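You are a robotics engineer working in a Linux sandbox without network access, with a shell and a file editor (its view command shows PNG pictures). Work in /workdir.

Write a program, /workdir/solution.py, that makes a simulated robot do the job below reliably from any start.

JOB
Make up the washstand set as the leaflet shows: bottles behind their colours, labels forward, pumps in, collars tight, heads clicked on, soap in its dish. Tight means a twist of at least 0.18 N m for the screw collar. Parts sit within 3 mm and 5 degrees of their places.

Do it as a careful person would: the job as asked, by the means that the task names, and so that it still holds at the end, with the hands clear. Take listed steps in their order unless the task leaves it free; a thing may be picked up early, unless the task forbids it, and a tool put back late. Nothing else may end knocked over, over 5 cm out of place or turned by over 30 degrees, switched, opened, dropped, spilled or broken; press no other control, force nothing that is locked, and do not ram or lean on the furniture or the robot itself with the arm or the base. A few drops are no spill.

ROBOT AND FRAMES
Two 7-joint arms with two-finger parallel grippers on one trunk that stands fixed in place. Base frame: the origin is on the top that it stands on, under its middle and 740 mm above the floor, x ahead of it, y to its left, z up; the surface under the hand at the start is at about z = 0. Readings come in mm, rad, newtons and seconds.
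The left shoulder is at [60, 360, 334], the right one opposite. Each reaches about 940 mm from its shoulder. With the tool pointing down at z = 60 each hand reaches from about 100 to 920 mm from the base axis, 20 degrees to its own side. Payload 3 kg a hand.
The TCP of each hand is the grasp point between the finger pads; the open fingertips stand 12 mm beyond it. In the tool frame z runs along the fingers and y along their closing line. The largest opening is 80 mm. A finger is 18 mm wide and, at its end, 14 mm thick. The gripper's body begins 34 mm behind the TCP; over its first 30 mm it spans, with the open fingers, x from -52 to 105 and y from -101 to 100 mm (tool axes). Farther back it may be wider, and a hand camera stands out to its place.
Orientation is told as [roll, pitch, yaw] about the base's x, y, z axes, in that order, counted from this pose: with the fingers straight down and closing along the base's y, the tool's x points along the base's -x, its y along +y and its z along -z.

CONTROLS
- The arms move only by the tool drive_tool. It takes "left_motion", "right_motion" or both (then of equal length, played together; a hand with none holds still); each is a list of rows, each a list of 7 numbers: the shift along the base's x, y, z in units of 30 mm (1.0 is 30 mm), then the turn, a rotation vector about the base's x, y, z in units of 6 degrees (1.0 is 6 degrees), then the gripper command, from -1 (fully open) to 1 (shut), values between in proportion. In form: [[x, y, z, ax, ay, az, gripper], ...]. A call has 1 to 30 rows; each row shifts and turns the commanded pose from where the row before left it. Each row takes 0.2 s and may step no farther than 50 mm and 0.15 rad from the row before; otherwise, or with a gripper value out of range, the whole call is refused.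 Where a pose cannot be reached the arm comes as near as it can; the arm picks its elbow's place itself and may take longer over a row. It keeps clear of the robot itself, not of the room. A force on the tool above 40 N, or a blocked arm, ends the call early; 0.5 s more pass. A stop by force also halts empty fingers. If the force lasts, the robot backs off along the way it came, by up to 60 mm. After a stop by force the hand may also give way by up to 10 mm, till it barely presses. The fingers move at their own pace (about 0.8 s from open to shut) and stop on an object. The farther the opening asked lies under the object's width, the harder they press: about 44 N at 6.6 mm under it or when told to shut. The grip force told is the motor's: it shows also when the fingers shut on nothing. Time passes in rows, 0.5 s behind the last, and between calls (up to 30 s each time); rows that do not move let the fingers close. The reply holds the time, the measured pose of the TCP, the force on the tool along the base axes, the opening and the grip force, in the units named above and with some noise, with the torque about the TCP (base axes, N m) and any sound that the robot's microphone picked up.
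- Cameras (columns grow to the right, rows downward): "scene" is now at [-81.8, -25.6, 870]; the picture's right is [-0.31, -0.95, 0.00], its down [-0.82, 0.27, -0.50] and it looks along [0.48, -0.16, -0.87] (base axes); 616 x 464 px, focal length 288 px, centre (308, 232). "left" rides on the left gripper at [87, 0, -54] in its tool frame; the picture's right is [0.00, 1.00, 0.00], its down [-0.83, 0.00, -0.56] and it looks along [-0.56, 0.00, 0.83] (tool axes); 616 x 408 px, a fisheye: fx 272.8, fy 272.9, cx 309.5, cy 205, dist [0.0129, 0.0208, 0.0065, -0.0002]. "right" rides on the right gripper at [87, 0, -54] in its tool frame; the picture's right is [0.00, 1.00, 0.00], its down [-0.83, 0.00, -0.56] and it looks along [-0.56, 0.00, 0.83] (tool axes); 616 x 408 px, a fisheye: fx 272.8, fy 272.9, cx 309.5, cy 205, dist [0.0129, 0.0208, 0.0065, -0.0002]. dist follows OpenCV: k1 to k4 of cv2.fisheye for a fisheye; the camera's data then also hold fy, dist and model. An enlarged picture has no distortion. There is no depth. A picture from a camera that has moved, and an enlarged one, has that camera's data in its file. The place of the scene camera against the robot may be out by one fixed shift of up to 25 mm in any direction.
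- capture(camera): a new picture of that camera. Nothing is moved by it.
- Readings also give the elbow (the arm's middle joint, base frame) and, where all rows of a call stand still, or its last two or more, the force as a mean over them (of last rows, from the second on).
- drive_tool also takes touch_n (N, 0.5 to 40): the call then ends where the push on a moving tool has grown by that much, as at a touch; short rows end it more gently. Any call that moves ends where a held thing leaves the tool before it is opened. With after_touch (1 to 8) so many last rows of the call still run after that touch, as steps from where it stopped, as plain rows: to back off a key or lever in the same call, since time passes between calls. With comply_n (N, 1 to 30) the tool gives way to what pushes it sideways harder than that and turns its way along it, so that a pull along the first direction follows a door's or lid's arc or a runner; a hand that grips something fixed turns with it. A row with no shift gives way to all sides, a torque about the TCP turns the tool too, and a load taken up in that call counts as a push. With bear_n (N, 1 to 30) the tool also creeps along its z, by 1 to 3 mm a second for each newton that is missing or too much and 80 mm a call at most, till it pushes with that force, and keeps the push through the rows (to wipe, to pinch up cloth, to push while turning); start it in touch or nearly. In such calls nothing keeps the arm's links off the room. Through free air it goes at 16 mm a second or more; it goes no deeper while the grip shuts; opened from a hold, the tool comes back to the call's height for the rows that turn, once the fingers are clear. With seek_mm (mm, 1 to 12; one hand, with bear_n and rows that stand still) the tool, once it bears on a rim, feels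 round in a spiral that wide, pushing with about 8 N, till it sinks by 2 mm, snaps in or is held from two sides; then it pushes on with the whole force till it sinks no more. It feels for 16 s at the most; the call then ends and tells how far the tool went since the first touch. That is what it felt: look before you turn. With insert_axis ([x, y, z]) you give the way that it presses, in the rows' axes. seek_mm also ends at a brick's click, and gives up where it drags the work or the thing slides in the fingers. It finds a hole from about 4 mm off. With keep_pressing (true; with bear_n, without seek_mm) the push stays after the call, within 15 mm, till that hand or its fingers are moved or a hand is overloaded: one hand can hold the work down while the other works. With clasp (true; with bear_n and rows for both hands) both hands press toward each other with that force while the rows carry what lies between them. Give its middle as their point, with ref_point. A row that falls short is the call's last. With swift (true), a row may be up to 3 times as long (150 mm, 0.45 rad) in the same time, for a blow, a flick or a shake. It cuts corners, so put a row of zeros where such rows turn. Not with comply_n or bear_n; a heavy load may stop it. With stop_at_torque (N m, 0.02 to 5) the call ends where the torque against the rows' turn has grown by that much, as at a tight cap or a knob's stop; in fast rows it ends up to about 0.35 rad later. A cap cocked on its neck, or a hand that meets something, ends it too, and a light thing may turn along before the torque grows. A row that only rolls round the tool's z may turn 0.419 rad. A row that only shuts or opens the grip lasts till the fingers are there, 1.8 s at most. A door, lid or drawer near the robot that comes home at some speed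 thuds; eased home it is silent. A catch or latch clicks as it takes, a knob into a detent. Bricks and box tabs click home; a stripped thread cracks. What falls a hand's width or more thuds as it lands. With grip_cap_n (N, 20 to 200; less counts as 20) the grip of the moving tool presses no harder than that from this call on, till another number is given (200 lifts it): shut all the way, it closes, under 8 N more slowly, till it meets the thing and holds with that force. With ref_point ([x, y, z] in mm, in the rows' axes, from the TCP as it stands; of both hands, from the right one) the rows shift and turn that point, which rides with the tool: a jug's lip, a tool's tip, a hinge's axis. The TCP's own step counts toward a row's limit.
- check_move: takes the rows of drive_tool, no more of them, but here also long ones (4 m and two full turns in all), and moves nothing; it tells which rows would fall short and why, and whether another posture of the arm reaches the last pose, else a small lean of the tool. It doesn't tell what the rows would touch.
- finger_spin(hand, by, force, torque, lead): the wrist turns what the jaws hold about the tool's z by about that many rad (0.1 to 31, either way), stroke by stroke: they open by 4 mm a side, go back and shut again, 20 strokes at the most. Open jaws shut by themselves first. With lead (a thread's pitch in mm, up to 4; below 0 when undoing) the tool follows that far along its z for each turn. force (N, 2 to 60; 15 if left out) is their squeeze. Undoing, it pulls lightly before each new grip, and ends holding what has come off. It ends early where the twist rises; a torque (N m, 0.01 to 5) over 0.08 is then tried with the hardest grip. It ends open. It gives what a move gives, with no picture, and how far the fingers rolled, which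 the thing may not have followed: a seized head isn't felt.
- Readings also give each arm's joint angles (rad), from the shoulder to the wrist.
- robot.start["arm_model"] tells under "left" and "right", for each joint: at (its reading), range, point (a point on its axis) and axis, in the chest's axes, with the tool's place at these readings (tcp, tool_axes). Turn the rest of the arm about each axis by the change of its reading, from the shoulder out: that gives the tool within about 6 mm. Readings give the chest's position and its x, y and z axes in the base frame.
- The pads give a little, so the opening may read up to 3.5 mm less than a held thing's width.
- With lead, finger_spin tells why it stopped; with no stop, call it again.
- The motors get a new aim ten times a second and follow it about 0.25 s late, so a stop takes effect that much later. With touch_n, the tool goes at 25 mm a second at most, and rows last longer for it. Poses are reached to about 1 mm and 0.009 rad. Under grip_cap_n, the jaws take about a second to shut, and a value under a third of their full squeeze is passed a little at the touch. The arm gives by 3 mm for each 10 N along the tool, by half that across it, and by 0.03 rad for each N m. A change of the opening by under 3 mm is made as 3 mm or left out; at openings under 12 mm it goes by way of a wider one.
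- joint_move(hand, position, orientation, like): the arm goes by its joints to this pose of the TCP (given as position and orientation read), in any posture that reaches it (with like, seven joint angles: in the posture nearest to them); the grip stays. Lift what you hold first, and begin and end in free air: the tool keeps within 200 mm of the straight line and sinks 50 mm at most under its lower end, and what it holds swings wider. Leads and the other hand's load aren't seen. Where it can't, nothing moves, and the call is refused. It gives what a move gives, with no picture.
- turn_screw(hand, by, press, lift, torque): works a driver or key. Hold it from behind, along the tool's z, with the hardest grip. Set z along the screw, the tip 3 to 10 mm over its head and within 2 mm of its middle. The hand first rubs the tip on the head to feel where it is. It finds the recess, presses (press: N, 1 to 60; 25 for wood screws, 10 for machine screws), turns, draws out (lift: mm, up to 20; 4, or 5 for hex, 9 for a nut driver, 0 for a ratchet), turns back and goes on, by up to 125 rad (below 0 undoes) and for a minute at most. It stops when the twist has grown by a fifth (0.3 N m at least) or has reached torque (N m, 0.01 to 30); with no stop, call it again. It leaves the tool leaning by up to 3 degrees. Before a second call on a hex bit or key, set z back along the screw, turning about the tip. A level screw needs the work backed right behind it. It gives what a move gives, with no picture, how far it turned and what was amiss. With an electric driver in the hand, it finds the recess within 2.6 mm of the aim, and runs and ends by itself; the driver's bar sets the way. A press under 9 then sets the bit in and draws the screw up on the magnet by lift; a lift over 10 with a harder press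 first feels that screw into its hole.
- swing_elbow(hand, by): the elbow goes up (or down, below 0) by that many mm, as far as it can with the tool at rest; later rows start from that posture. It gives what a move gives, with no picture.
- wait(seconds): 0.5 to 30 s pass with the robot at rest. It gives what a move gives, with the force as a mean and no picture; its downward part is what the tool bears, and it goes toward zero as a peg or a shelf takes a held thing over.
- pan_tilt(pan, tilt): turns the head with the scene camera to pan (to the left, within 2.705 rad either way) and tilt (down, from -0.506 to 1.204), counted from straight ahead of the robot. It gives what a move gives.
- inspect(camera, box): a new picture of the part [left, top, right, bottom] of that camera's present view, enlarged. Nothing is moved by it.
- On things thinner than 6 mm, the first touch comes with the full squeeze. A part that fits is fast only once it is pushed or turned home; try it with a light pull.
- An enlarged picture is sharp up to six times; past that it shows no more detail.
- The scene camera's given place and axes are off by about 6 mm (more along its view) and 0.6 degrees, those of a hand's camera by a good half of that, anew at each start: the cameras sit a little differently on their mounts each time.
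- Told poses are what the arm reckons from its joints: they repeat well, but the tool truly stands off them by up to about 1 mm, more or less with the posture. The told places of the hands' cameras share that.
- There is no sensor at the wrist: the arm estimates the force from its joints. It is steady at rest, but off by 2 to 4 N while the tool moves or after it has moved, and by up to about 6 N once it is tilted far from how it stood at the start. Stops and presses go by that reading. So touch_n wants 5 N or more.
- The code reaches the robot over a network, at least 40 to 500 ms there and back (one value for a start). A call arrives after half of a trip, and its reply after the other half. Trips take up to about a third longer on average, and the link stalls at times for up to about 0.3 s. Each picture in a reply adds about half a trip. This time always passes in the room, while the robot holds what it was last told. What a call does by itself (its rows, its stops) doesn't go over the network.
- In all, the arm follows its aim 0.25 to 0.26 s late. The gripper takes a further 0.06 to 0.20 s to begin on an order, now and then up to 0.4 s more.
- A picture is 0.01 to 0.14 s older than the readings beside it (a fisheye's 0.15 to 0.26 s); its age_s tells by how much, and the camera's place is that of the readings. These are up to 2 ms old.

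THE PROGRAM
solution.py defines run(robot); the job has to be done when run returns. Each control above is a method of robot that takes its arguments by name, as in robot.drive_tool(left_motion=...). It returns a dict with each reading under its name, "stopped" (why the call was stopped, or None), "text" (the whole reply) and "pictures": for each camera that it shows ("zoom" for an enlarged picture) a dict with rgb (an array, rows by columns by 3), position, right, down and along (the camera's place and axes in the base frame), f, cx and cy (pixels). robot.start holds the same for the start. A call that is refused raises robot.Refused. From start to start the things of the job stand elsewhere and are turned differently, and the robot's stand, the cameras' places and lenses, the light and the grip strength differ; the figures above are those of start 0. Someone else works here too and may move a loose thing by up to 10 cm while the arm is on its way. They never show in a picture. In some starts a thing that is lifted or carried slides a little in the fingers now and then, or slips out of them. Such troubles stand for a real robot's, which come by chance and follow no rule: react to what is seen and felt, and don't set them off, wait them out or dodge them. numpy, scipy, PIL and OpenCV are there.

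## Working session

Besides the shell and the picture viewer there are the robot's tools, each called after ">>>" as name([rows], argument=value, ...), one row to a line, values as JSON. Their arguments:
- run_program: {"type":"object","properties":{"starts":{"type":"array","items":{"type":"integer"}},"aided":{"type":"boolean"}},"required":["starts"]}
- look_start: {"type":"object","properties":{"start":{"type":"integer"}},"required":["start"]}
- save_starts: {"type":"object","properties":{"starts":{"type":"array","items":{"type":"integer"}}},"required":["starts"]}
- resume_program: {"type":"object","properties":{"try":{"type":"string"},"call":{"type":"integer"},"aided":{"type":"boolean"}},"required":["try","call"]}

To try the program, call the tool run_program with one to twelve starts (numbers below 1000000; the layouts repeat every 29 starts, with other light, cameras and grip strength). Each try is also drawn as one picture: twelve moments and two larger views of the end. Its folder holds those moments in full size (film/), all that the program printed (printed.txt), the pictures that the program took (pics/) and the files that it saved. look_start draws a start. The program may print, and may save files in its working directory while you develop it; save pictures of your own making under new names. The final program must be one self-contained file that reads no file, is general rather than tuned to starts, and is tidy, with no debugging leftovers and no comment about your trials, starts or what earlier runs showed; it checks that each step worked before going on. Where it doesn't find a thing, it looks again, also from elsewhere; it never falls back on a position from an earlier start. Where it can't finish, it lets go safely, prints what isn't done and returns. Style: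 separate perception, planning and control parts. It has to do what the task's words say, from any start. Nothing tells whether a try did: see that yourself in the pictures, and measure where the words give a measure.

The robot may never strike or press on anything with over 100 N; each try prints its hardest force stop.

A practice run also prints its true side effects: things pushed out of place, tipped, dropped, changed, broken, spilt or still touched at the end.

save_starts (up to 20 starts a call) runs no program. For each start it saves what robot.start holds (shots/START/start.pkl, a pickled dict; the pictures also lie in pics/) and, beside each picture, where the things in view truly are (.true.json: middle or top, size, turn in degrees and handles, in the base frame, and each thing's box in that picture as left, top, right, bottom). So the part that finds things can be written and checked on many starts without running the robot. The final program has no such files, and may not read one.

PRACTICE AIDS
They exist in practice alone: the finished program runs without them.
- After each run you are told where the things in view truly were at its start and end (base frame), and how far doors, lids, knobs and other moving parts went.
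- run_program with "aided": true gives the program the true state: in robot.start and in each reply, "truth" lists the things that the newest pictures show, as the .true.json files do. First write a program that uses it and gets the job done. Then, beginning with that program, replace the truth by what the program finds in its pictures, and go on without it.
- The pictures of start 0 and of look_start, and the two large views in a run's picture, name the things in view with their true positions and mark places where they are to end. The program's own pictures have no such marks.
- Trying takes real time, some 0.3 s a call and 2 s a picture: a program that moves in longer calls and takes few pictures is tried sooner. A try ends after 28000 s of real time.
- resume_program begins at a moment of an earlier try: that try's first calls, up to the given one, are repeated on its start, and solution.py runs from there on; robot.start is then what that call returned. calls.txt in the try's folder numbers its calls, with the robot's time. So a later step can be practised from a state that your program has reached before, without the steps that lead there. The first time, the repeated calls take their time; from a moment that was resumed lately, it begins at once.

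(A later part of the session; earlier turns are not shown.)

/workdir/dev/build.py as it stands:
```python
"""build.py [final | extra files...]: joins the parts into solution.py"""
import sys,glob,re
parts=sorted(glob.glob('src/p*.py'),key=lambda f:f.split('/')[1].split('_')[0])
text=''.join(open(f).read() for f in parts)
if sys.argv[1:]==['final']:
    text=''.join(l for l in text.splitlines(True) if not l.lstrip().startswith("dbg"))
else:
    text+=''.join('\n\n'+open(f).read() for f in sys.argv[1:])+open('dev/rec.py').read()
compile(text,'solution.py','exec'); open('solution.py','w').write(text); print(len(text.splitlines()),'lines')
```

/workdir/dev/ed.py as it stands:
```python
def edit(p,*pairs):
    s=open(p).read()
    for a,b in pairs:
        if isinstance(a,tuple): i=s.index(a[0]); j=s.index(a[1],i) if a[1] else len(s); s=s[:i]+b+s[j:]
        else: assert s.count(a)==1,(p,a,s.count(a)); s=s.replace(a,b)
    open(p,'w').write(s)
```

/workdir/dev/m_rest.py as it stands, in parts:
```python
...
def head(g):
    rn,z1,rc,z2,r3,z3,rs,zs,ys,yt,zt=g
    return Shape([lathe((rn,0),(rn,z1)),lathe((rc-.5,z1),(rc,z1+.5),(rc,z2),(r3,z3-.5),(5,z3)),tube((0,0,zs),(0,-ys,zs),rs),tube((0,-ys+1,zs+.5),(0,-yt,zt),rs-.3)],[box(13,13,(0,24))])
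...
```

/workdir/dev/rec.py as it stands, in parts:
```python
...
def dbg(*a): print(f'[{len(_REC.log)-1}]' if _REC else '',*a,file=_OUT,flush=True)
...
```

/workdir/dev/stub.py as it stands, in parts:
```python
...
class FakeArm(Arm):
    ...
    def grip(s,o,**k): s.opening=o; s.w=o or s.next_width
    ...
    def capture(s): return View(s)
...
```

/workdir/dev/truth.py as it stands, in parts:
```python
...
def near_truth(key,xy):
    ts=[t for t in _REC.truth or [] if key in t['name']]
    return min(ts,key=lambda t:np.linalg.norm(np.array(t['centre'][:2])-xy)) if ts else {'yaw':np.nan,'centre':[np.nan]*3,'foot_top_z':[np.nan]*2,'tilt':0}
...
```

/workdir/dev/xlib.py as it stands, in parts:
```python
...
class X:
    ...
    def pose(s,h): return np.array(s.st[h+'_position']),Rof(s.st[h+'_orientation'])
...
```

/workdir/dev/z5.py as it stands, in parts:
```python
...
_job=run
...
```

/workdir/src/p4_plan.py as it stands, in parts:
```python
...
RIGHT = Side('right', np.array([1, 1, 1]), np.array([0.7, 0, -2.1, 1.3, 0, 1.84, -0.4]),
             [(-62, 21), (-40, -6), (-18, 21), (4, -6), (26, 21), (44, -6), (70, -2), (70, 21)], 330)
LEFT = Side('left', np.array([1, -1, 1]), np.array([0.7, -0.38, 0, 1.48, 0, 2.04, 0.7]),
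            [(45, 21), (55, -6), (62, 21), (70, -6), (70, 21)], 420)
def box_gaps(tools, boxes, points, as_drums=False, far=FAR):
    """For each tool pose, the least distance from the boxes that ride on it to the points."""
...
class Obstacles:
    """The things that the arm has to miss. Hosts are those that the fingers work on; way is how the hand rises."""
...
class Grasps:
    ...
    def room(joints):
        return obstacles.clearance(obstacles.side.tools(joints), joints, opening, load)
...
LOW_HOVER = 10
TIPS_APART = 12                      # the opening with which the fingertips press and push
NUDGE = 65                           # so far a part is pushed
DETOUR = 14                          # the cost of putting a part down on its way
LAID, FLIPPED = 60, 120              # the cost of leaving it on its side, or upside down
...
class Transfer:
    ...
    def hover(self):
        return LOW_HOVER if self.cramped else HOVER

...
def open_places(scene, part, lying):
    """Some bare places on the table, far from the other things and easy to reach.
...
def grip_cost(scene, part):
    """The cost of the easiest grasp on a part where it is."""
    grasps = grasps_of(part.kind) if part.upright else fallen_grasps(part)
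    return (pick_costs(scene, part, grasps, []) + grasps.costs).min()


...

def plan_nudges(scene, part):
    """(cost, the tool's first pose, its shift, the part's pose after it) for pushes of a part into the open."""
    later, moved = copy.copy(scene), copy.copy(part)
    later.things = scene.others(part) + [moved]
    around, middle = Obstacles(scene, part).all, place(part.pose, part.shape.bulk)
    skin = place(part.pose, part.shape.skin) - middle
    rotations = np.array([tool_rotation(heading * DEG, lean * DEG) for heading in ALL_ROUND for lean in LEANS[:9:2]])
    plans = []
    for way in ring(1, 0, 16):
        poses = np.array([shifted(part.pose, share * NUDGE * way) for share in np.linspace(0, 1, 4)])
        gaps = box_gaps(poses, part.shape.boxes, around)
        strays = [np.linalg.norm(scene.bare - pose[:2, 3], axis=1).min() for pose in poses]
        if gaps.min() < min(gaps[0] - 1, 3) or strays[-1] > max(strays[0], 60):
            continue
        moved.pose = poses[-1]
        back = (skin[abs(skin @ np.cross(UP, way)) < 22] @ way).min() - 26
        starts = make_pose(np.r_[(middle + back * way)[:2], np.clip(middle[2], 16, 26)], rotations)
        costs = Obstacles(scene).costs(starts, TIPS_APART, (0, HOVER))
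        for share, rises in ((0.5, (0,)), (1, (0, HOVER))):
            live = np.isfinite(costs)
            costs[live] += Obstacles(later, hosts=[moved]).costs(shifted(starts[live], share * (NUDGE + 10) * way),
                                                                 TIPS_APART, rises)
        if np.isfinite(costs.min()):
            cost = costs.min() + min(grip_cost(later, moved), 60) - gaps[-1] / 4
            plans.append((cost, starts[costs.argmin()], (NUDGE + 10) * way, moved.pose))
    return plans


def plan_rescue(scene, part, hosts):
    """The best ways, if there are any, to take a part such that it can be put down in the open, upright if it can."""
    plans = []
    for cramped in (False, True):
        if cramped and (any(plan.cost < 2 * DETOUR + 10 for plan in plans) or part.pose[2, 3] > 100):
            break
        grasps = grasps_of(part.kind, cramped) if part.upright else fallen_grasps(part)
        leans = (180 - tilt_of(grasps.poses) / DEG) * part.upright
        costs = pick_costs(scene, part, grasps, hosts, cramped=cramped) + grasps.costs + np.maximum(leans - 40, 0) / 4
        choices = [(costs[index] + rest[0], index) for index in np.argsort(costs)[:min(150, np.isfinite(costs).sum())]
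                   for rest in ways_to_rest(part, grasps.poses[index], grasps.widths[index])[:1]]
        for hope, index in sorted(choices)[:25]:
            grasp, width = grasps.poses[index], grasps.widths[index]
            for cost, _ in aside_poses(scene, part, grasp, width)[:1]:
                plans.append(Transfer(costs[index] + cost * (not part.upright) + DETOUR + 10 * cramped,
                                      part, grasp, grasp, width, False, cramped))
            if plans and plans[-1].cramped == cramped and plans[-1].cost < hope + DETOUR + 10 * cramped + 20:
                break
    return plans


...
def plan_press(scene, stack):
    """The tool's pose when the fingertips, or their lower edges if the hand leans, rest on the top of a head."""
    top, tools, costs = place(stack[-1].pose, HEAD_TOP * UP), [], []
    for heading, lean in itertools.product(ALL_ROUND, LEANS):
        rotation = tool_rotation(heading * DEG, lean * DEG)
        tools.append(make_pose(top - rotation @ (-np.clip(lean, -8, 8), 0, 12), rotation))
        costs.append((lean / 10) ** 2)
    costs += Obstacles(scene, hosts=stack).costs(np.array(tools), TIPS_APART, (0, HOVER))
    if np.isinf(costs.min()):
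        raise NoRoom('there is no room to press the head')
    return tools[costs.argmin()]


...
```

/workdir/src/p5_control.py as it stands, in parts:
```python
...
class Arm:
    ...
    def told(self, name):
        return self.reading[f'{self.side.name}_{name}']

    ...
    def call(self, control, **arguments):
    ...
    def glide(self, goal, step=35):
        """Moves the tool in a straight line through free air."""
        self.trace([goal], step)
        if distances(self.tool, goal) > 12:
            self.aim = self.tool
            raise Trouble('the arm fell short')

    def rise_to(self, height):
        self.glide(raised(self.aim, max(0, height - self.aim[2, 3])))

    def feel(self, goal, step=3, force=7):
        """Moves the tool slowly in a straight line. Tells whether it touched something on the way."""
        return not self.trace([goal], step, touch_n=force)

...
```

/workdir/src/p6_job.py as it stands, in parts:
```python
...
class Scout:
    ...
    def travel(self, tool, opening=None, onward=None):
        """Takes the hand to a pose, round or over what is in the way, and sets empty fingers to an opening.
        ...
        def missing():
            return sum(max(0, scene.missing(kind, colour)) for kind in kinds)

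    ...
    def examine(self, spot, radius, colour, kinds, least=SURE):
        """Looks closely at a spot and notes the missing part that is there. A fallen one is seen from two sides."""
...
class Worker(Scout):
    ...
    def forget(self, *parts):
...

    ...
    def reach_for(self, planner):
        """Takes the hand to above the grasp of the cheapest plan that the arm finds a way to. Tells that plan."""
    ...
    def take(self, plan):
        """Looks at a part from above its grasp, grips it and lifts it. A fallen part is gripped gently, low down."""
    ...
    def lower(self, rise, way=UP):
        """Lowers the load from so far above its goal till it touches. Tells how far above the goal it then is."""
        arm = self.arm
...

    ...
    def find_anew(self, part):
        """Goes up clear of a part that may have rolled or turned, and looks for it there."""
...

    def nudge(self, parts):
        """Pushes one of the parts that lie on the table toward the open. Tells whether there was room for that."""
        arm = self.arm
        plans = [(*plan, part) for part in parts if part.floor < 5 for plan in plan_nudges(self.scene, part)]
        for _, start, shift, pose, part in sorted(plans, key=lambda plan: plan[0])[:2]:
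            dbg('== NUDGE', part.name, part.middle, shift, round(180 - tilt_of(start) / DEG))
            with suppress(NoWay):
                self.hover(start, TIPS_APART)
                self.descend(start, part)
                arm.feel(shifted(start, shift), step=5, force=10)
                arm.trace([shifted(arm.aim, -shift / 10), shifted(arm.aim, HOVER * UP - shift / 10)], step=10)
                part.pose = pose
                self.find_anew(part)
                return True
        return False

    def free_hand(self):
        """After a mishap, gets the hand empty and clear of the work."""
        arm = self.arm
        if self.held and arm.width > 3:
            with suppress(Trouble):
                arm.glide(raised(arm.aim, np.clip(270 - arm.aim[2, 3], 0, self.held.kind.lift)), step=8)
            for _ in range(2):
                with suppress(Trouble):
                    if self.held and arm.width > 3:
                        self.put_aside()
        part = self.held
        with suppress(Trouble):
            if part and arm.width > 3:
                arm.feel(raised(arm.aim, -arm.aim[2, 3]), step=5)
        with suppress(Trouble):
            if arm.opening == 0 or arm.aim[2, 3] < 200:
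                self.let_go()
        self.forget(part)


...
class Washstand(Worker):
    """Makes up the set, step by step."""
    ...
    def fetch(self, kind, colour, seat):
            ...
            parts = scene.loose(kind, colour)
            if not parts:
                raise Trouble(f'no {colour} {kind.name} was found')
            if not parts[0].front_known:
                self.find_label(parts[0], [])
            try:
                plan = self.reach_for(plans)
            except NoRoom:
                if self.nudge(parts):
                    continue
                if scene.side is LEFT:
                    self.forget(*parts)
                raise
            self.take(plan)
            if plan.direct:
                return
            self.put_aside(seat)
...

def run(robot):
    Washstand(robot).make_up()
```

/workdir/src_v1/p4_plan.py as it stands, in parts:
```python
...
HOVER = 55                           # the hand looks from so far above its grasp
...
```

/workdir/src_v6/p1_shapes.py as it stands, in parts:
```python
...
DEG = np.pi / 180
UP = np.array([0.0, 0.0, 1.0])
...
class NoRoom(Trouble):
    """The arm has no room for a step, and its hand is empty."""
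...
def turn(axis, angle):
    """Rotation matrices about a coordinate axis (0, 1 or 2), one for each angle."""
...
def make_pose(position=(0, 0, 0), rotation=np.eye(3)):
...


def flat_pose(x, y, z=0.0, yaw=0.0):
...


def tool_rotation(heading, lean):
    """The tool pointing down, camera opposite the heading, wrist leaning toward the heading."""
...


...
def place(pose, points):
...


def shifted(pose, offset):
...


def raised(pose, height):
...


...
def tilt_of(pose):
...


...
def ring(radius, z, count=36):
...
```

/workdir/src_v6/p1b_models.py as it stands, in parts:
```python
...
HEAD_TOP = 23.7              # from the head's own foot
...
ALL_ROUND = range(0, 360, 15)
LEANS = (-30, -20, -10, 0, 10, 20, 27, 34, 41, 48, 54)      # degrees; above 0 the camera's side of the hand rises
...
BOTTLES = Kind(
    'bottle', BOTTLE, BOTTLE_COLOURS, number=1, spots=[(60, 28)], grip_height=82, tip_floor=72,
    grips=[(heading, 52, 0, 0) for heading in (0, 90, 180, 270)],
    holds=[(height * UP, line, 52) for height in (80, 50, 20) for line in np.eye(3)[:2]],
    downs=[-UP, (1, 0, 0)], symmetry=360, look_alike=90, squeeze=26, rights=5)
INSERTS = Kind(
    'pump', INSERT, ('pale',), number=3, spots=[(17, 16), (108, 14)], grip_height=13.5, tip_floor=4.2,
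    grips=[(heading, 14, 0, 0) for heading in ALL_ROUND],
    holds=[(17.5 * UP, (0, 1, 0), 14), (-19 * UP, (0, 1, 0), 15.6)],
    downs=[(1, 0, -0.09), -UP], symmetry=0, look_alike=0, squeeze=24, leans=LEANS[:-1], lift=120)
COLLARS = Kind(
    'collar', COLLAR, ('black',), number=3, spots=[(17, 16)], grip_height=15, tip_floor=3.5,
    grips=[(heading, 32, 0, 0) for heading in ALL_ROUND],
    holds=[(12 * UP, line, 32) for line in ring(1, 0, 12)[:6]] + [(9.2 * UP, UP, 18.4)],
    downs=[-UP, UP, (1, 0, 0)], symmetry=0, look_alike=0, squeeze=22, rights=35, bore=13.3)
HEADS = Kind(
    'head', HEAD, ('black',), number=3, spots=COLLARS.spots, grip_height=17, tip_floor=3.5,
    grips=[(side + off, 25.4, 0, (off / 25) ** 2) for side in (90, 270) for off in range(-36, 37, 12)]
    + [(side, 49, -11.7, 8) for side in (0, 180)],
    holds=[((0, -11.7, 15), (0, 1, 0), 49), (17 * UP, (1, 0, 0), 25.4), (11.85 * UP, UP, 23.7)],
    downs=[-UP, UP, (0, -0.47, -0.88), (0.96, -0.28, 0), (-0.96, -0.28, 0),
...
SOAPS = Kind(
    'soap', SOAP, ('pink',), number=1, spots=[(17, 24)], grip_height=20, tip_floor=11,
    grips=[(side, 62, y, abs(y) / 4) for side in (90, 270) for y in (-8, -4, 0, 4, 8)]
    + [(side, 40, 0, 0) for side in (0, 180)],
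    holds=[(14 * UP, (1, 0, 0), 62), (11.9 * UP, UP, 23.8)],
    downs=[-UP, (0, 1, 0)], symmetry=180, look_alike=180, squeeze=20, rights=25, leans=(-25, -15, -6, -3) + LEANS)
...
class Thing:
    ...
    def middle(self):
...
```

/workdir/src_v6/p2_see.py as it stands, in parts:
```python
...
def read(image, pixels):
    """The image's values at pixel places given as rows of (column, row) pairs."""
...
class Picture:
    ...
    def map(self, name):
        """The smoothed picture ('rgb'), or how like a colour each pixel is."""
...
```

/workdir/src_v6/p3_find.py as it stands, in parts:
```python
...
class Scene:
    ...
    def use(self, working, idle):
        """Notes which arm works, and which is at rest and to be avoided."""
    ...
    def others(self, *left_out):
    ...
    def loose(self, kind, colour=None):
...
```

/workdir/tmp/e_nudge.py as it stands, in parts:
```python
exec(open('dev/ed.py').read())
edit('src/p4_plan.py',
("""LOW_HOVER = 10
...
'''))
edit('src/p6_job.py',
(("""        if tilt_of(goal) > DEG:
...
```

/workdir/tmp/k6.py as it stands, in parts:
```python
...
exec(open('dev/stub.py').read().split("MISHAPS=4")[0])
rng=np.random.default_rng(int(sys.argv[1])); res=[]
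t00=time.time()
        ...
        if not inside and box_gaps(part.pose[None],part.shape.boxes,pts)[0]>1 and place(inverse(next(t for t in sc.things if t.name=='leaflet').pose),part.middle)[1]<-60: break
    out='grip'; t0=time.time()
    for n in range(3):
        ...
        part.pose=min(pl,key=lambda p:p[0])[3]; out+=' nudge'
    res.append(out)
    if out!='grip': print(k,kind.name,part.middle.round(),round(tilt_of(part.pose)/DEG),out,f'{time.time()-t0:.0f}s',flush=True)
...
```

```bash
cd /workdir && export OMP_NUM_THREADS=1 OPENBLAS_NUM_THREADS=1 && cp -r src src_v7 && cat > tmp/drag.py <<'EOF'
def tips_on(point):
    """Tool poses with the fingertips, or their lower edges if the hand leans, on a point; and the cost of each lean."""
    pairs = [(tool_rotation(heading * DEG, lean * DEG), lean) for heading in ALL_ROUND for lean in LEANS]
    return (np.array([make_pose(point - rotation @ (-np.clip(lean, -8, 8), 0, 12), rotation) for rotation, lean in pairs]),
            np.array([(lean / 10) ** 2 for _, lean in pairs]))


def plan_drags(scene, part):
    later, moved = copy.copy(scene), copy.copy(part)
    later.things = scene.others(part) + [moved]
    around, skin = Obstacles(scene, part).all, place(part.pose, part.shape.skin)
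    spots = np.unique([place(part.pose, point)[:2].round() for point, _, _ in part.kind.holds], axis=0)
    if part.kind is INSERTS: spots=np.vstack([spots, place(part.pose,(0,0,-80))[:2]])
    tops = [np.r_[spot, skin[np.linalg.norm(skin[:, :2] - spot, axis=1) < 14, 2].max()] for spot in spots]
    starts, costs = map(np.concatenate, zip(*map(tips_on, tops)))
    costs = costs / 2 + Obstacles(scene, hosts=[part]).costs(starts, TIPS_APART, (0, LOW_HOVER))
    best = np.argsort(costs)[:min(60, np.isfinite(costs).sum())]
    starts, costs, plans = starts[best], costs[best], []
    WHY[0]=len(best)
    for way in ring(NUDGE, 0, 16) if len(best) else ():
        poses = np.array([shifted(part.pose, share * way) for share in np.linspace(0, 1, 4)])
        gaps = box_gaps(poses, part.shape.boxes, around)
        strays = [np.linalg.norm(scene.bare - pose[:2, 3], axis=1).min() for pose in poses]
        if gaps.min() < min(gaps[0] - 2, 3) or strays[-1] > max(strays[0], 60):
            continue
        WHY[1]+=1
        moved.pose, obstacles = poses[-1], Obstacles(scene, part)
        totals = costs + sum(obstacles.costs(shifted(starts, share * way), TIPS_APART, (0, LOW_HOVER)) for share in (0.5, 1))
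        if np.isfinite(totals.min()):
            plans.append((totals.min() / 3 + min(grip_cost(later, moved), 60) - gaps[-1] / 4, starts[totals.argmin()], way, moved.pose))
    return plans
WHY=[0,0]
EOF
python3 - <<'EOF'
s=open('tmp/k6.py').read()
s=s.replace("rng=np.random","exec(open('tmp/drag.py').read())\nrng=np.random",1)
a=s.index("    out='grip'"); b=s.index("    res.append")
s=s[:a]+'''    out='grip'; t0=time.time(); WHY[:]=0,0; P0=part.pose
    if not plan_rescue(sc,part,[]):
        out='push%d'%bool(plan_nudges(sc,part))
        for n in range(4):
            if n and plan_rescue(sc,part,[]): out+=' OK'; break
            pl=plan_drags(sc,part)
            if not pl:
                out+=f' {WHY}'; sc.use(LEFT,RIGHT); out+=' LEFTgrip' if plan_rescue(sc,part,[]) else ' LEFTdrag' if plan_drags(sc,part) else ' STUCK'; break
            part.pose=min(pl,key=lambda p:p[0])[3]; out+=' drag'
        part.pose=P0
        gs=sorted((round(box_gaps(part.pose[None],part.shape.boxes,place(t.pose,t.shape.skin),far=99)[0]),t.name) for t in sc.others(part))[:2]; out+=f' {gs}'
'''+s[b:]
open('tmp/k8.py','w').write(s)
EOF
(timeout 570 python3 tmp/k8.py 1 480 > tmp/s1.txt 2>&1 &); timeout 570 python3 tmp/k8.py 2 480 > tmp/s2.txt 2>&1; sleep 25; cut -c1-150 tmp/s1.txt tmp/s2.txt
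```

```text
13 collar [ 225. -325.   16.] 90 push0 [0, 0] STUCK [(43, 'caddy'), (55, 'yellow bottle')] 5s
8 pump [ 592. -274.    9.] 85 push0 drag OK [(2, 'stand'), (11, 'caddy')] 5s
15 collar [ 237. -377.   16.] 90 push1 drag OK [(12, 'caddy'), (87, 'robot')] 7s
10 head [ 510. -157.   10.] 28 push1 drag OK [(9, 'caddy'), (48, 'leaflet')] 7s
8 soap [ 357. -367.   20.] 90 push0 drag OK [(8, 'caddy'), (19, 'yellow bottle')] 13s
13 pump [ 333. -482.    9.] 85 push0 [14, 0] STUCK [(3, 'head'), (13, 'head')] 3s
1 soap [ 604. -163.   20.] 90 push0 drag drag OK [(18, 'leaflet'), (35, 'stand')] 8s
2 pump [ 563. -134.    9.] 85 push1 drag OK [(20, 'leaflet'), (32, 'caddy')] 6s
20 pump [ 691. -410.    9.] 85 push1 drag OK [(13, 'head'), (13, 'stand')] 7s
25 pump [ 439. -342.    9.] 85 push0 drag drag drag OK [(1, 'caddy'), (13, 'purple bottle')] 19s
8 bottle [250.  33.  26.] 90 push0 drag OK [(1, 'leaflet'), (23, 'purple bottle')] 6s
11 soap [ 167. -314.   12.] 0 push0 [0, 0] LEFTgrip [(14, 'robot'), (99, 'caddy')] 4s
11 pump [ 508. -325.    9.] 85 push1 drag OK [(16, 'head'), (19, 'caddy')] 9s
26 pump [ 144. -296.    9.] 85 push0 [0, 0] STUCK [(13, 'robot'), (31, 'caddy')] 3s
26 collar [ 221. -410.   16.] 90 push0 drag OK [(53, 'caddy'), (72, 'yellow bottle')] 6s
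22 soap [ 159. -345.   20.] 90 push0 [0, 0] STUCK [(10, 'robot'), (99, 'caddy')] 2s
27 collar [ 164. -428.   16.] 90 push0 [0, 0] STUCK [(34, 'robot'), (47, 'collar')] 2s
5 pump [ 747. -314.    9.] 85 push0 drag OK [(30, 'leaflet'), (31, 'stand')] 6s
27 pump [ 316. -361.    9.] 85 push1 drag OK [(14, 'caddy'), (24, 'collar')] 10s
6 pump [ 378. -214.    9.] 85 push0 drag OK [(1, 'caddy'), (41, 'collar')] 6s
22 head [ 640. -219.   12.] 180 push0 drag OK [(1, 'stand'), (99, 'caddy')] 6s
3 collar [ 331. -273.   16.] 90 push0 drag OK [(2, 'caddy'), (13, 'yellow bottle')] 12s
18 pump [ 560. -245.    9.] 85 push0 drag OK [(15, 'stand'), (30, 'head')] 8s
18 head [ 368. -414.    8.] 68 push1 drag OK [(8, 'caddy'), (23, 'purple bottle')] 10s
18 pump [ 496. -224.    9.] 85 push1 drag OK [(46, 'caddy'), (58, 'yellow bottle')] 18s
0 pump [ 475. -392.    9.] 85 push0 drag OK [(10, 'head'), (13, 'caddy')] 5s
12 collar [ 173. -393.    9.] 180 push0 [0, 0] STUCK [(30, 'robot'), (49, 'caddy')] 2s
1 head [ 541. -121.    9.] 90 push1 drag drag OK [(28, 'caddy'), (31, 'leaflet')] 12s
19 collar [ 364. -285.   16.] 90 push1 drag OK [(2, 'caddy'), (84, 'yellow bottle')] 13s
11 head [ 544. -319.   10.] 28 push1 drag OK [(26, 'stand'), (66, 'caddy')] 15s
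24 pump [ 530. -129.    9.] 85 push1 drag OK [(1, 'stand'), (5, 'leaflet')] 8s
23 head [ 320. -368.    8.] 68 push0 drag OK [(11, 'caddy'), (35, 'stand')] 6s
13 collar [ 201. -114.   16.] 90 push1 drag OK [(15, 'soap'), (70, 'caddy')] 13s
24 head [ 342. -283.    9.] 90 push0 drag OK [(5, 'caddy'), (23, 'purple bottle')] 12s
1 pump [ 548. -156.    9.] 85 push0 [27, 2] STUCK [(16, 'stand'), (35, 'caddy')] 6s
8 soap [ 242. -267.   20.] 90 push0 drag OK [(19, 'caddy'), (36, 'purple bottle')] 8s
14 bottle [ 84. -48.  26.] 90 push0 [23, 1] STUCK [(8, 'mast'), (23, 'green bottle')] 4s
27 pump [ 384. -339.    9.] 85 push1 drag OK [(40, 'head'), (41, 'leaflet')] 11s
5 pump [ 608. -285.    9.] 85 push0 drag drag OK [(11, 'stand'), (13, 'leaflet')] 11s
218 179
0 pump [ 290. -266.    9.] 85 push1 drag OK [(22, 'caddy'), (34, 'yellow bottle')] 10s
17 pump [ 517. -192.    9.] 85 push0 [0, 0] STUCK [(8, 'caddy'), (25, 'yellow bottle')] 6s
5 pump [ 603. -255.    9.] 85 push0 drag OK [(7, 'leaflet'), (33, 'stand')] 4s
9 pump [ 537. -212.    9.] 85 push0 drag drag OK [(15, 'caddy'), (29, 'leaflet')] 12s
7 pump [ 485. -284.    9.] 85 push0 [60, 0] STUCK [(14, 'collar'), (31, 'soap')] 5s
12 head [ 207. -335.   12.] 0 push0 [0, 0] STUCK [(1, 'caddy'), (12, 'yellow bottle')] 10s
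2 soap [ 166. -328.   12.] 0 push0 [0, 0] STUCK [(3, 'robot'), (77, 'caddy')] 4s
26 head [ 158. -322.   12.] 0 push0 [0, 0] STUCK [(19, 'robot'), (43, 'caddy')] 10s
13 pump [ 187. -276.    9.] 85 push1 drag drag OK [(34, 'soap'), (42, 'collar')] 6s
26 bottle [301. -54.  26.] 90 push1 drag OK [(23, 'caddy'), (28, 'purple bottle')] 6s
27 pump [ 436. -270.    9.] 85 push0 drag OK [(9, 'leaflet'), (41, 'caddy')] 7s
2 head [ 575. -376.    8.] 68 push0 drag OK [(13, 'head'), (26, 'stand')] 9s
19 head [ 643. -419.    9.] 90 push0 drag OK [(5, 'stand'), (23, 'head')] 4s
15 head [ 282. -369.    8.] 68 push0 drag OK [(1, 'caddy'), (67, 'stand')] 9s
12 pump [ 375. -397.    9.] 85 push1 drag OK [(7, 'caddy'), (47, 'head')] 7s
4 pump [ 447. -320.    9.] 85 push1 drag OK [(2, 'caddy'), (9, 'yellow bottle')] 11s
18 pump [ 688. -167.    9.] 85 push0 drag drag OK [(14, 'leaflet'), (41, 'stand')] 10s
8 head [ 591. -355.    9.] 90 push0 drag OK [(6, 'stand'), (38, 'head')] 5s
27 soap [ 170. -354.   20.] 90 push0 [0, 0] STUCK [(10, 'robot'), (19, 'caddy')] 2s
13 collar [ 252. -330.    9.] 0 push0 [0, 0] STUCK [(15, 'caddy'), (26, 'yellow bottle')] 61s
13 collar [  92. -249.    9.] 180 push0 [0, 0] STUCK [(19, 'robot'), (81, 'soap')] 2s
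2 pump [ 501. -342.    9.] 85 push0 drag drag OK [(13, 'head'), (15, 'caddy')] 16s
27 collar [ 227. -353.   16.] 90 push0 [0, 0] STUCK [(1, 'caddy'), (16, 'purple bottle')] 5s
19 head [ 567. -388.   12.] 180 push0 drag OK [(12, 'head'), (44, 'stand')] 6s
20 collar [ 388. -292.   16.] 90 push0 drag OK [(10, 'caddy'), (93, 'green bottle')] 13s
15 head [ 296. -388.    8.] 68 push1 drag OK [(7, 'caddy'), (44, 'stand')] 12s
6 pump [ 614. -111.    9.] 85 push0 [8, 7] STUCK [(2, 'stand'), (34, 'leaflet')] 8s
18 pump [ 485. -214.    9.] 85 push1 drag OK [(12, 'caddy'), (25, 'yellow bottle')] 13s
27 pump [ 428. -378.    9.] 85 push1 drag OK [(18, 'stand'), (69, 'leaflet')] 13s
20 head [ 408. -320.    8.] 68 push1 drag OK [(14, 'caddy'), (96, 'purple bottle')] 12s
12 pump [ 227. -436.    9.] 85 push0 drag OK [(15, 'caddy'), (31, 'yellow bottle')] 6s
22 bottle [370.  43.  26.] 90 push0 drag OK [(5, 'leaflet'), (32, 'caddy')] 5s
0 head [ 647. -204.   10.] 28 push0 [0, 0] STUCK [(2, 'leaflet'), (32, 'stand')] 4s
19 head [ 234. -294.   10.] 28 push1 drag drag OK [(30, 'caddy'), (62, 'yellow bottle')] 11s
20 pump [ 482. -130.    9.] 85 push0 [0, 0] STUCK [(1, 'caddy'), (13, 'yellow bottle')] 8s
23 collar [ 181. -363.    9.] 180 push0 [0, 0] STUCK [(30, 'robot'), (91, 'caddy')] 2s
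178 142
```

```bash
cd /workdir && export OMP_NUM_THREADS=1 OPENBLAS_NUM_THREADS=1 && cat > tmp/e_drag.py <<'EOF'
exec(open('dev/ed.py').read())
edit('src/p4_plan.py',
 (("TIPS_APART = 12 ", "DETOUR = 14 "), """TIPS_APART, TIPS_SHUT = 12, 4        # the openings with which the fingertips press a head and drag a part
DRAG = 65                            # so far a part is dragged
"""),
 (("def plan_nudges(", "def plan_rescue("), '''def tips_on(point):
    """Tool poses with the fingertips, or their lower edges if the hand leans, on a point; and what their leans cost."""
    tools, costs = [], []
    for heading, lean in itertools.product(ALL_ROUND, LEANS):
        rotation = tool_rotation(heading * DEG, lean * DEG)
        tools.append(make_pose(point - rotation @ (-np.clip(lean, -8, 8), 0, 12), rotation))
        costs.append((lean / 10) ** 2)
    return np.array(tools), np.array(costs)


def tops_of(part):
    """Points on the top of a part that lies on the table, some 45 mm apart along its axis."""
    skin, (low, high) = place(part.pose, part.shape.skin), part.shape.bounds[:, 2]
    heights = np.linspace(low, high, 2 * max(1, int((high - low) / 45)) + 1)[1::2]
    return [np.r_[spot, skin[np.linalg.norm(skin[:, :2] - spot, axis=1) < 14, 2].max()]
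            for spot in place(part.pose, heights[:, None] * UP)[:, :2]]


def plan_drags(scene, part):
    """(cost, the tool's first pose, its shift) for the ways to drag a part to where it is easier to grip."""
    later, moved, obstacles = copy.copy(scene), copy.copy(part), Obstacles(scene, part)
    later.things = scene.others(part) + [moved]
    starts, costs = map(np.concatenate, zip(*map(tips_on, tops_of(part))))
    costs = costs / 2 + Obstacles(scene, hosts=[part]).costs(starts, TIPS_SHUT, (0, LOW_HOVER))
    best, plans = np.argsort(costs)[:60], []
    for shift in ring(DRAG, 0, 16):
        poses = np.array([shifted(part.pose, share * shift) for share in np.linspace(0, 1, 4)])
        gaps = box_gaps(poses, part.shape.boxes, obstacles.all)
        strays = [np.linalg.norm(scene.bare - pose[:2, 3], axis=1).min() for pose in poses]
        if gaps.min() < min(gaps[0] - 2, 3) or strays[-1] > max(strays[0], 60):
            continue
        totals = costs[best] + sum(obstacles.costs(shifted(starts[best], share * shift), TIPS_SHUT, (0, LOW_HOVER))
                                   for share in (0.5, 1))
        if np.isfinite(totals.min()):
            moved.pose = poses[-1]
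            cost = totals.min() / 3 + min(grip_cost(later, moved), 60) - gaps[-1] / 4
            plans.append((cost, starts[best[totals.argmin()]], shift))
    return plans


'''),
 (("    \"\"\"The tool's pose when the fingertips, or their lower", "    if np.isinf(costs.min()):\n        raise NoRoom('there is no room to press"), '''    """The tool's pose when the fingertips rest on the top of a head."""
    tools, costs = tips_on(place(stack[-1].pose, HEAD_TOP * UP))
    costs += Obstacles(scene, hosts=stack).costs(tools, TIPS_APART, (0, HOVER))
'''))
edit('src/p6_job.py',
 (("    def nudge(self, parts):", "    def free_hand("), '''    def drag(self, parts):
        """Presses the fingertips on a part that lies on the table and drags it toward the open, if there is room."""
        arm, lying = self.arm, [part for part in parts if part.floor < 5 and part.middle[2] < 40]
        plans = [(*plan, part) for part in lying for plan in plan_drags(self.scene, part)]
        for _, start, shift, part in sorted(plans, key=lambda plan: plan[0])[:2]:
            dbg('== DRAG', part.name, part.middle, shift, round(180 - tilt_of(start) / DEG))
            with suppress(NoWay):
                self.hover(start, TIPS_SHUT, LOW_HOVER)
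                self.lower(LOW_HOVER)
                arm.glide(raised(arm.aim, -3))
                dbg('pressed', (arm.tool - start)[:3, 3], arm.told('force'))
                arm.feel(shifted(arm.aim, shift), step=5, force=14)
                dbg('dragged', (arm.tool - start)[:3, 3], arm.told('force'))
                part.pose = shifted(part.pose, (arm.tool - start)[:3, 3] * (1, 1, 0))
                arm.glide(raised(arm.aim, LOW_HOVER + 3), step=5)
                self.find_anew(part)
                return True
        return False

'''),
 ("self.nudge(parts)", "self.drag(parts)"))
EOF
cat dev/ed.py; python3 tmp/e_drag.py && python3 dev/build.py final && python3 dev/lint.py; grep -n "def vs_truth" -A22 dev/truth.py | cut -c1-220; grep -n "bounds" src/p1_shapes.py
```

```text
def edit(p,*pairs):
    s=open(p).read()
    for a,b in pairs:
        if isinstance(a,tuple): i=s.index(a[0]); j=s.index(a[1],i) if a[1] else len(s); s=s[:i]+b+s[j:]
        else: assert s.count(a)==1,(p,a,s.count(a)); s=s.replace(a,b)
    open(p,'w').write(s)
2752 lines
unused def run
5:def vs_truth(part,pose):
6-    t=true_of(part,pose,_REC.truth)
7-    if not t: return ''
8-    m=place(pose,{'pump':(0,0,-35.5),'head':(0,-11.5,12),'collar':(0,0,9.2)}.get(part.name,part.shape.middle))
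9-    y='' if part.kind and not part.kind.look_alike else f" yaw {wrap(np.degrees(yaw_of(pose))-t['yaw'],180 if part.name in('soap','stand') else 360):.1f}"
10-    return f"|err {(m-t['centre']).round(1)}{y} tilt {tilt_of(pose)/DEG:.1f}/{t['tilt']}"
11-def dbg_scene(w):
12-    seen={}
13-    for n,k,r in _REC.log:
14-        if isinstance(r,dict):
15-            for t in r.get('truth') or []: seen[t['name'],tuple(t['centre'])]=t
16-    if not seen: return
17-    old,_REC.truth=_REC.truth,list(seen.values())
18-    dbg('scene:','; '.join(t.name+vs_truth(t,t.pose)[4:].split(' tilt')[0] for t in w.scene.things if t.name not in('mast','arm foot','wall','robot')),w.colours); _REC.truth=old
19-def near_truth(key,xy):
20-    ts=[t for t in _REC.truth or [] if key in t['name']]
21-    return min(ts,key=lambda t:np.linalg.norm(np.array(t['centre'][:2])-xy)) if ts else {'yaw':np.nan,'centre':[np.nan]*3,'foot_top_z':[np.nan]*2,'tilt':0}
22-def dbg_stroke(arm,tight,total,turned,through,want):
23-    if total>6.2*np.pi or not through:
24-        t=near_truth('collar',tight[:2,3]); dbg('stroke',round(total/DEG),round(turned/DEG),'' if through else 'STOP','Tz',arm.told('torque')[2],'dz',round(arm.tool[2,3]-want[2,3],1),'true yaw',t['yaw'],t['foot_top_z'
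25-def dbg_push(arm,start,deep):
26-    h=near_truth('pump head',start[:2,3]); snap='snap' in arm.reading['text']
27-    if snap or arm.reading['stopped'] or globals().get('LOUD') or start[2,3]-deep[2,3]>23: dbg('PUSH','SNAP' if snap else '-','cmd',(deep-start)[:3,3],'moved',(arm.tool-start)[:3,3],'F',arm.told('force'),'head z',h['c
187:        self.bounds = np.array([corners.min(0), corners.max(0)])
188:        self.middle = self.bounds.mean(0)
190:        self.radius = np.linalg.norm(self.bounds[1] - self.middle)
```

```bash
cd /workdir && cat > dev/z11.py <<'EOF'
# skill test: parts are let fall in the open and then dragged in random directions
def run(robot):
    global plan_drags
    robot=_wrap(robot) if '_wrap' in globals() else robot
    rng=np.random.default_rng(int(abs(robot.start['left_position'][0])*10)); real=plan_drags
    def some(sc,part):
        pl=real(sc,part); return [pl[rng.integers(len(pl))]] if pl else []
    def work(w):
        global plan_drags
        sc,arm=w.scene,w.arm; plan_drags=some
        for kind,key in ((INSERTS,'insert'),(COLLARS,'collar'),(HEADS,'pump head'),(SOAPS,'soap'),(BOTTLES,'bottle')):
            try:
                parts=sc.loose(kind); w.take(w.reach_for(lambda:[p for q in parts for p in plan_rescue(sc,q,[sc.stand]*(kind is INSERTS))])); part=w.held
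                spot=open_places(sc,part,True)[0]; tilt=make_pose((0,0,0),turn(rng.integers(2),rng.uniform(.5,.8)*(kind is not SOAPS)))
                goals=np.array([flat_pose(*spot[:2],25+95*(kind is INSERTS),y*DEG)@tilt@w.grasp for y in ALL_ROUND]); c=Obstacles(sc,part).costs(goals,40); w.travel(goals[c.argmin()])
                arm.grip(80); w.held=None; arm.call('wait',seconds=3); arm.rise_to(250); w.forget(part); arm.capture()
                t=near_truth(key,spot[:2]); h,r=kind.spots[0]; w.examine(np.r_[t['centre'][:2],h],r,part.colour,[kind])
                for _ in range(3):
                    part=min(sc.loose(kind),key=lambda p:np.linalg.norm(p.middle[:2]-t['centre'][:2])); t0=near_truth(key,part.middle[:2])
                    if not w.drag([part]): dbg('NO DRAG',kind.name); break
                    t=near_truth(key,part.middle[:2]); dbg('RESULT',kind.name,np.subtract(t['centre'],t0['centre']),'tilt',t0['tilt'],t['tilt'],'found',sc.missing(kind,part.colour)==0)
                    if sc.missing(kind,part.colour): w.examine(np.r_[t['centre'][:2],h],r,part.colour,[kind])
            except (Trouble,ValueError) as e: dbg('TROUBLE',e); w.free_hand()
    old=Washstand.work; Washstand.work=work
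    try: _job(robot)
    finally: Washstand.work=old; plan_drags=real
EOF
sed -i 's/^def run(robot):/_job=run\ndef run(robot):/; /_wrap/d' dev/z11.py && python3 dev/build.py dev/truth.py dev/z11.py
```

```text
2873 lines
```

>>> run_program(starts=[1,6], aided=true)

```text
start 1: the program ran to its end; ended at 660 s after 333 calls; force stops 3, the hardest at 40 N; side effects: none; picture: runs/048_start1/film.png
truly, at the start (base frame, mm): cement caddy middle [378.0, -187.0, 18.0], turned 27.0 degrees; yellow pump bottle middle [247.0, 101.0, 57.0], turned -62.0 degrees; pump insert middle [612.0, -267.0, 89.0], turned -35.0 degrees; green pump bottle middle [156.0, -37.0, 57.0], turned -53.0 degrees; pump insert middle [661.0, -301.0, 89.0], turned -35.0 degrees; purple pump bottle middle [189.0, -136.0, 57.0], turned -20.0 degrees; pump insert middle [710.0, -336.0, 89.0], turned -35.0 degrees; pink soap cake middle [320.0, 25.0, 12.0], turned 50.0 degrees; screw collar middle [313.0, -449.0, 9.0], turned -108.0 degrees; pump head middle [528.0, -325.0, 20.0], turned 131.0 degrees; screw collar middle [392.0, -540.0, 9.0], turned -61.0 degrees; pump head middle [569.0, -371.0, 20.0], turned 131.0 degrees; screw collar middle [539.0, -556.0, 9.0], turned -19.0 degrees; pump head middle [610.0, -418.0, 20.0], turned 131.0 degrees; washstand set leaflet middle [590.0, 36.0, 133.0], turned -41.0 degrees; peg board middle [560.0, -379.0, 8.0], turned -49.0 degrees
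truly, at the end (base frame, mm): cement caddy middle [378.0, -187.0, 18.0], turned 27.0 degrees; yellow pump bottle middle [179.0, 151.0, 26.0], turned 81.0 degrees; pump insert middle [612.0, -267.0, 89.0], turned -35.0 degrees; green pump bottle middle [156.0, -37.0, 57.0], turned -53.0 degrees; pump insert middle [661.0, -301.0, 89.0], turned -35.0 degrees; purple pump bottle middle [189.0, -136.0, 57.0], turned -20.0 degrees; pump insert middle [351.0, -672.0, 8.0], turned 100.0 degrees; pink soap cake middle [497.0, -389.0, 12.0], turned 0.0 degrees; screw collar middle [313.0, -449.0, 9.0], turned -108.0 degrees; pump head middle [494.0, -496.0, 12.0], turned -152.0 degrees; screw collar middle [392.0, -540.0, 9.0], turned -61.0 degrees; pump head middle [572.0, -370.0, 20.0], turned 129.0 degrees; screw collar middle [480.0, -688.0, 9.0], turned -22.0 degrees; pump head middle [611.0, -418.0, 20.0], turned 129.0 degrees; tall cup middle [240.0, 439.0, 48.0], turned -45.0 degrees; washstand set leaflet middle [590.0, 36.0, 133.0], turned -41.0 degrees
The washstand set is made up.
calls 333 pictures 71 cpu 106

start 6: the program ran to its end; ended at 685 s after 317 calls; force stops 0; side effects: none; picture: runs/048_start6/film.png
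truly, at the start (base frame, mm): cement caddy middle [366.0, -91.0, 18.0], turned -33.0 degrees; yellow pump bottle middle [243.0, 93.0, 57.0], turned 62.0 degrees; pump insert middle [570.0, -198.0, 89.0], turned -16.0 degrees; green pump bottle middle [75.0, 140.0, 57.0], turned -41.0 degrees; pump insert middle [627.0, -215.0, 89.0], turned -16.0 degrees; purple pump bottle middle [79.0, -70.0, 57.0], turned -57.0 degrees; pump insert middle [685.0, -231.0, 89.0], turned -16.0 degrees; pink soap cake middle [250.0, -175.0, 12.0], turned 130.0 degrees; screw collar middle [323.0, -281.0, 9.0], turned -73.0 degrees; pump head middle [497.0, -319.0, 20.0], turned 122.0 degrees; screw collar middle [385.0, -317.0, 9.0], turned -17.0 degrees; pump head middle [529.0, -372.0, 20.0], turned 122.0 degrees; screw collar middle [412.0, -504.0, 9.0], turned -46.0 degrees; pump head middle [562.0, -424.0, 20.0], turned 122.0 degrees; washstand set leaflet middle [485.0, 135.0, 133.0], turned -48.0 degrees; peg board middle [519.0, -378.0, 8.0], turned -58.0 degrees
truly, at the end (base frame, mm): cement caddy middle [366.0, -91.0, 18.0], turned -33.0 degrees; yellow pump bottle middle [268.0, 66.0, 26.0], turned 94.0 degrees; pump insert middle [570.0, -198.0, 89.0], turned -16.0 degrees; green pump bottle middle [75.0, 140.0, 57.0], turned -41.0 degrees; pump insert middle [421.0, -529.0, 9.0], turned 46.0 degrees; purple pump bottle middle [79.0, -70.0, 57.0], turned -57.0 degrees; pump insert middle [685.0, -231.0, 89.0], turned -16.0 degrees; pink soap cake middle [416.0, -388.0, 12.0], turned 97.0 degrees; screw collar middle [323.0, -281.0, 9.0], turned -73.0 degrees; pump head middle [497.0, -319.0, 20.0], turned 122.0 degrees; screw collar middle [603.0, -455.0,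 9.0], turned -44.0 degrees; pump head middle [529.0, -372.0, 20.0], turned 122.0 degrees; screw collar middle [412.0, -504.0, 9.0], turned -46.0 degrees; pump head middle [772.0, -404.0, 21.0], turned -68.0 degrees; washstand set leaflet middle [485.0, 135.0, 133.0], turned -48.0 degrees
The washstand set is made up.
calls 317 pictures 65 cpu 148
```

```bash
cd /workdir && grep -h "DRAG\|RESULT\|TROUBLE\|dragged" runs/048_*/dbg.txt | cut -d']' -f2- | sed 's/  */ /g' | awk '/== DRAG/{printf "\n"} {printf "%s;", $0}' | cut -c1-230
```

```text
 == DRAG pump [ 404.74 -682.45 8.49] [-65. 0. 0.] 0; dragged [-62.33 -0.67 -2.97] [3.2, 0.9, 7.2]; RESULT pump [-57. -17. -2.] tilt 85 82 found False;
 == DRAG pump [ 347.76 -699.62 7.51] [24.87 60.05 0. ] 0; dragged [25.97 59.5 -3.82] [-0.2, -0.3, -1.5]; RESULT pump [ 6. 27. 1.] tilt 82 84 found True;
 == DRAG pump [ 354.05 -672.41 8.32] [ 0. 65. 0.] 0; dragged [ 0.84 63.52 -3.29] [-0.3, -1.0, 0.5]; RESULT pump [-3. 1. 0.] tilt 84 84 found False;
 == DRAG collar [ 531.46 -608.54 8.77] [ -0. -65. 0.] 0; dragged [ 1.04 -28.76 0.03] [-0.8, 0.3, 3.6]; RESULT collar [ 2. -24. 0.] tilt 0 0 found True;
 == DRAG collar [ 532.57 -633.88 9.36] [-60.05 -24.87 0. ] 0; dragged [-58.07 -25.92 -0.56] [3.5, 1.7, 6.5]; RESULT collar [-56. -25. 0.] tilt 0 0 found True;
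 == DRAG collar [ 477.1 -658.25 8.2 ] [ -0. -65. 0.] 0; dragged [ 0.5 -39.65 0.49] [0.0, -1.3, 0.6]; RESULT collar [ 3. -29. 0.] tilt 0 0 found True;
 == DRAG head [ 387.96 -413.79 12.14] [ 45.96 -45.96 0. ] 0; dragged [ 45.16 -45.77 -0.15] [-3.1, 0.7, 8.6]; RESULT head [ 45. -44. 0.] tilt 180 180 found True;
 == DRAG head [ 433.43 -458.16 13.1 ] [ -0. -65. 0.] 0; dragged [ 1.1 -63.64 -1.01] [-1.2, 1.9, 7.3]; RESULT head [ 1. -62. 0.] tilt 180 180 found True;
 == DRAG head [ 433.78 -519.72 12.35] [60.05 24.87 0. ] 0; dragged [60.2 23.65 -0.36] [-2.5, -2.8, 8.2]; RESULT head [59. 24. 0.] tilt 180 180 found True;
 == DRAG soap [ 423.86 -375.08 12.22] [60.05 24.87 0. ] 0; dragged [35.94 13.78 -0.22] [-0.1, -1.7, -1.7]; RESULT soap [30. 13. 0.] tilt 0 0 found True;
 == DRAG soap [ 454.14 -363.1 12.54] [24.87 60.05 0. ] 0; dragged [ 6.66 14.9 -0.34] [0.1, -1.7, -2.3]; RESULT soap [ 5. 11. 0.] tilt 0 0 found True;
 == DRAG soap [ 458.63 -351.47 12.34] [ 45.96 -45.96 0. ] 0; dragged [ 45.57 -45.63 -0.34] [-0.6, 0.9, 6.9]; RESULT soap [ 38. -37. 0.] tilt 0 0 found True;
 == DRAG yellow bottle [225.84 103.68 26.6 ] [-60.05 24.87 0. ] 0; dragged [-58.57 25.56 -0.51] [1.9, -2.5, 6.4]; RESULT bottle [-60. 25. 0.] tilt 90 90 found True;
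 == DRAG yellow bottle [165.3 128.39 26.03] [ 60.05 -24.87 0. ] 0; dragged [ 58.96 -23.94 -0.35] [-2.1, -0.5, 6.9]; RESULT bottle [ 59. -24. 0.] tilt 90 90 found True;
 == DRAG yellow bottle [223.99 105.05 26.27] [-45.96 45.96 0. ] 0; dragged [-44.73 45.74 -0.24] [1.8, -0.7, 4.7]; RESULT bottle [-45. 46. 0.] tilt 90 90 found True;
 == DRAG pump [ 445.84 -611.69 8.65] [-45.96 45.96 0. ] 0; dragged [-43.03 44.11 -0.85] [1.9, -2.3, 5.3]; RESULT pump [-47. 44. 0.] tilt 85 85 found True;
 == DRAG pump [ 398.69 -568.07 8.91] [ -0. -65. 0.] 0; dragged [ 0.7 -65.39 -4.34] [-0.2, 1.7, 0.2]; RESULT pump [-5. 0. 0.] tilt 85 85 found False;
 == DRAG pump [ 394.23 -568.62 9.25] [-60.05 24.87 0. ] 0; dragged [-58.48 24.36 -4.53] [0.5, 0.0, -0.1]; RESULT pump [26. 40. 0.] tilt 85 85 found False;
 == DRAG collar [ 608.74 -549.15 8.43] [-24.87 60.05 0. ] 0; dragged [-24.44 58.35 0.36] [1.1, -3.2, 7.6]; RESULT collar [-21. 55. 0.] tilt 0 0 found True;
 == DRAG collar [ 587.47 -494.81 8.75] [ 60.05 -24.87 0. ] 0; dragged [ 37.83 -15.89 0.04] [-0.6, 0.2, 5.6]; RESULT collar [ 35. -16. 0.] tilt 0 0 found True;
 == DRAG collar [ 623.49 -510.42 8.77] [-24.87 60.05 0. ] 0; dragged [-22.89 59.02 0.03] [0.6, -3.4, 7.4]; RESULT collar [-21. 56. 0.] tilt 0 0 found True;
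 == DRAG head [ 721.49 -418.42 12.14] [60.05 24.87 0. ] 20; dragged [60.63 24.93 -3.46] [-0.6, -0.8, 0.4]; RESULT head [52. -7. -4.] tilt 0 67 found False;
 == DRAG head [ 773.48 -425.27 8.15] [-45.96 -45.96 0. ] 20; dragged [-45.41 -45.36 -6.79] [0.8, 2.2, 0.3]; RESULT head [0. 0. 0.] tilt 67 67 found False;
 == DRAG head [ 773.82 -425.92 7.27] [ 0. 65. 0.] 20; dragged [ 0.36 65.59 -7. ] [0.7, -1.0, 1.3]; RESULT head [-3. 22. 13.] tilt 67 67 found False;
 == DRAG soap [ 391.7 -390.72 13.63] [ 0. 65. 0.] 0; dragged [ 0.5 63.32 -1.54] [0.4, -3.6, 10.0]; RESULT soap [ 1. 62. 0.] tilt 0 0 found True;
 == DRAG soap [ 391.52 -330.59 12.15] [-45.96 -45.96 0. ] 10; dragged [ 1.37 -0.11 0.14] [0.3, 0.8, 0.4]; RESULT soap [ 0. -1. 0.] tilt 0 0 found True;
 == DRAG soap [ 391.7 -330.1 12.4] [ 24.87 -60.05 0. ] 0; dragged [ 25.6 -58.6 -0.6] [-0.4, 3.3, 8.6]; RESULT soap [ 23. -57. 0.] tilt 0 0 found True; NO DRAG bottle;
```

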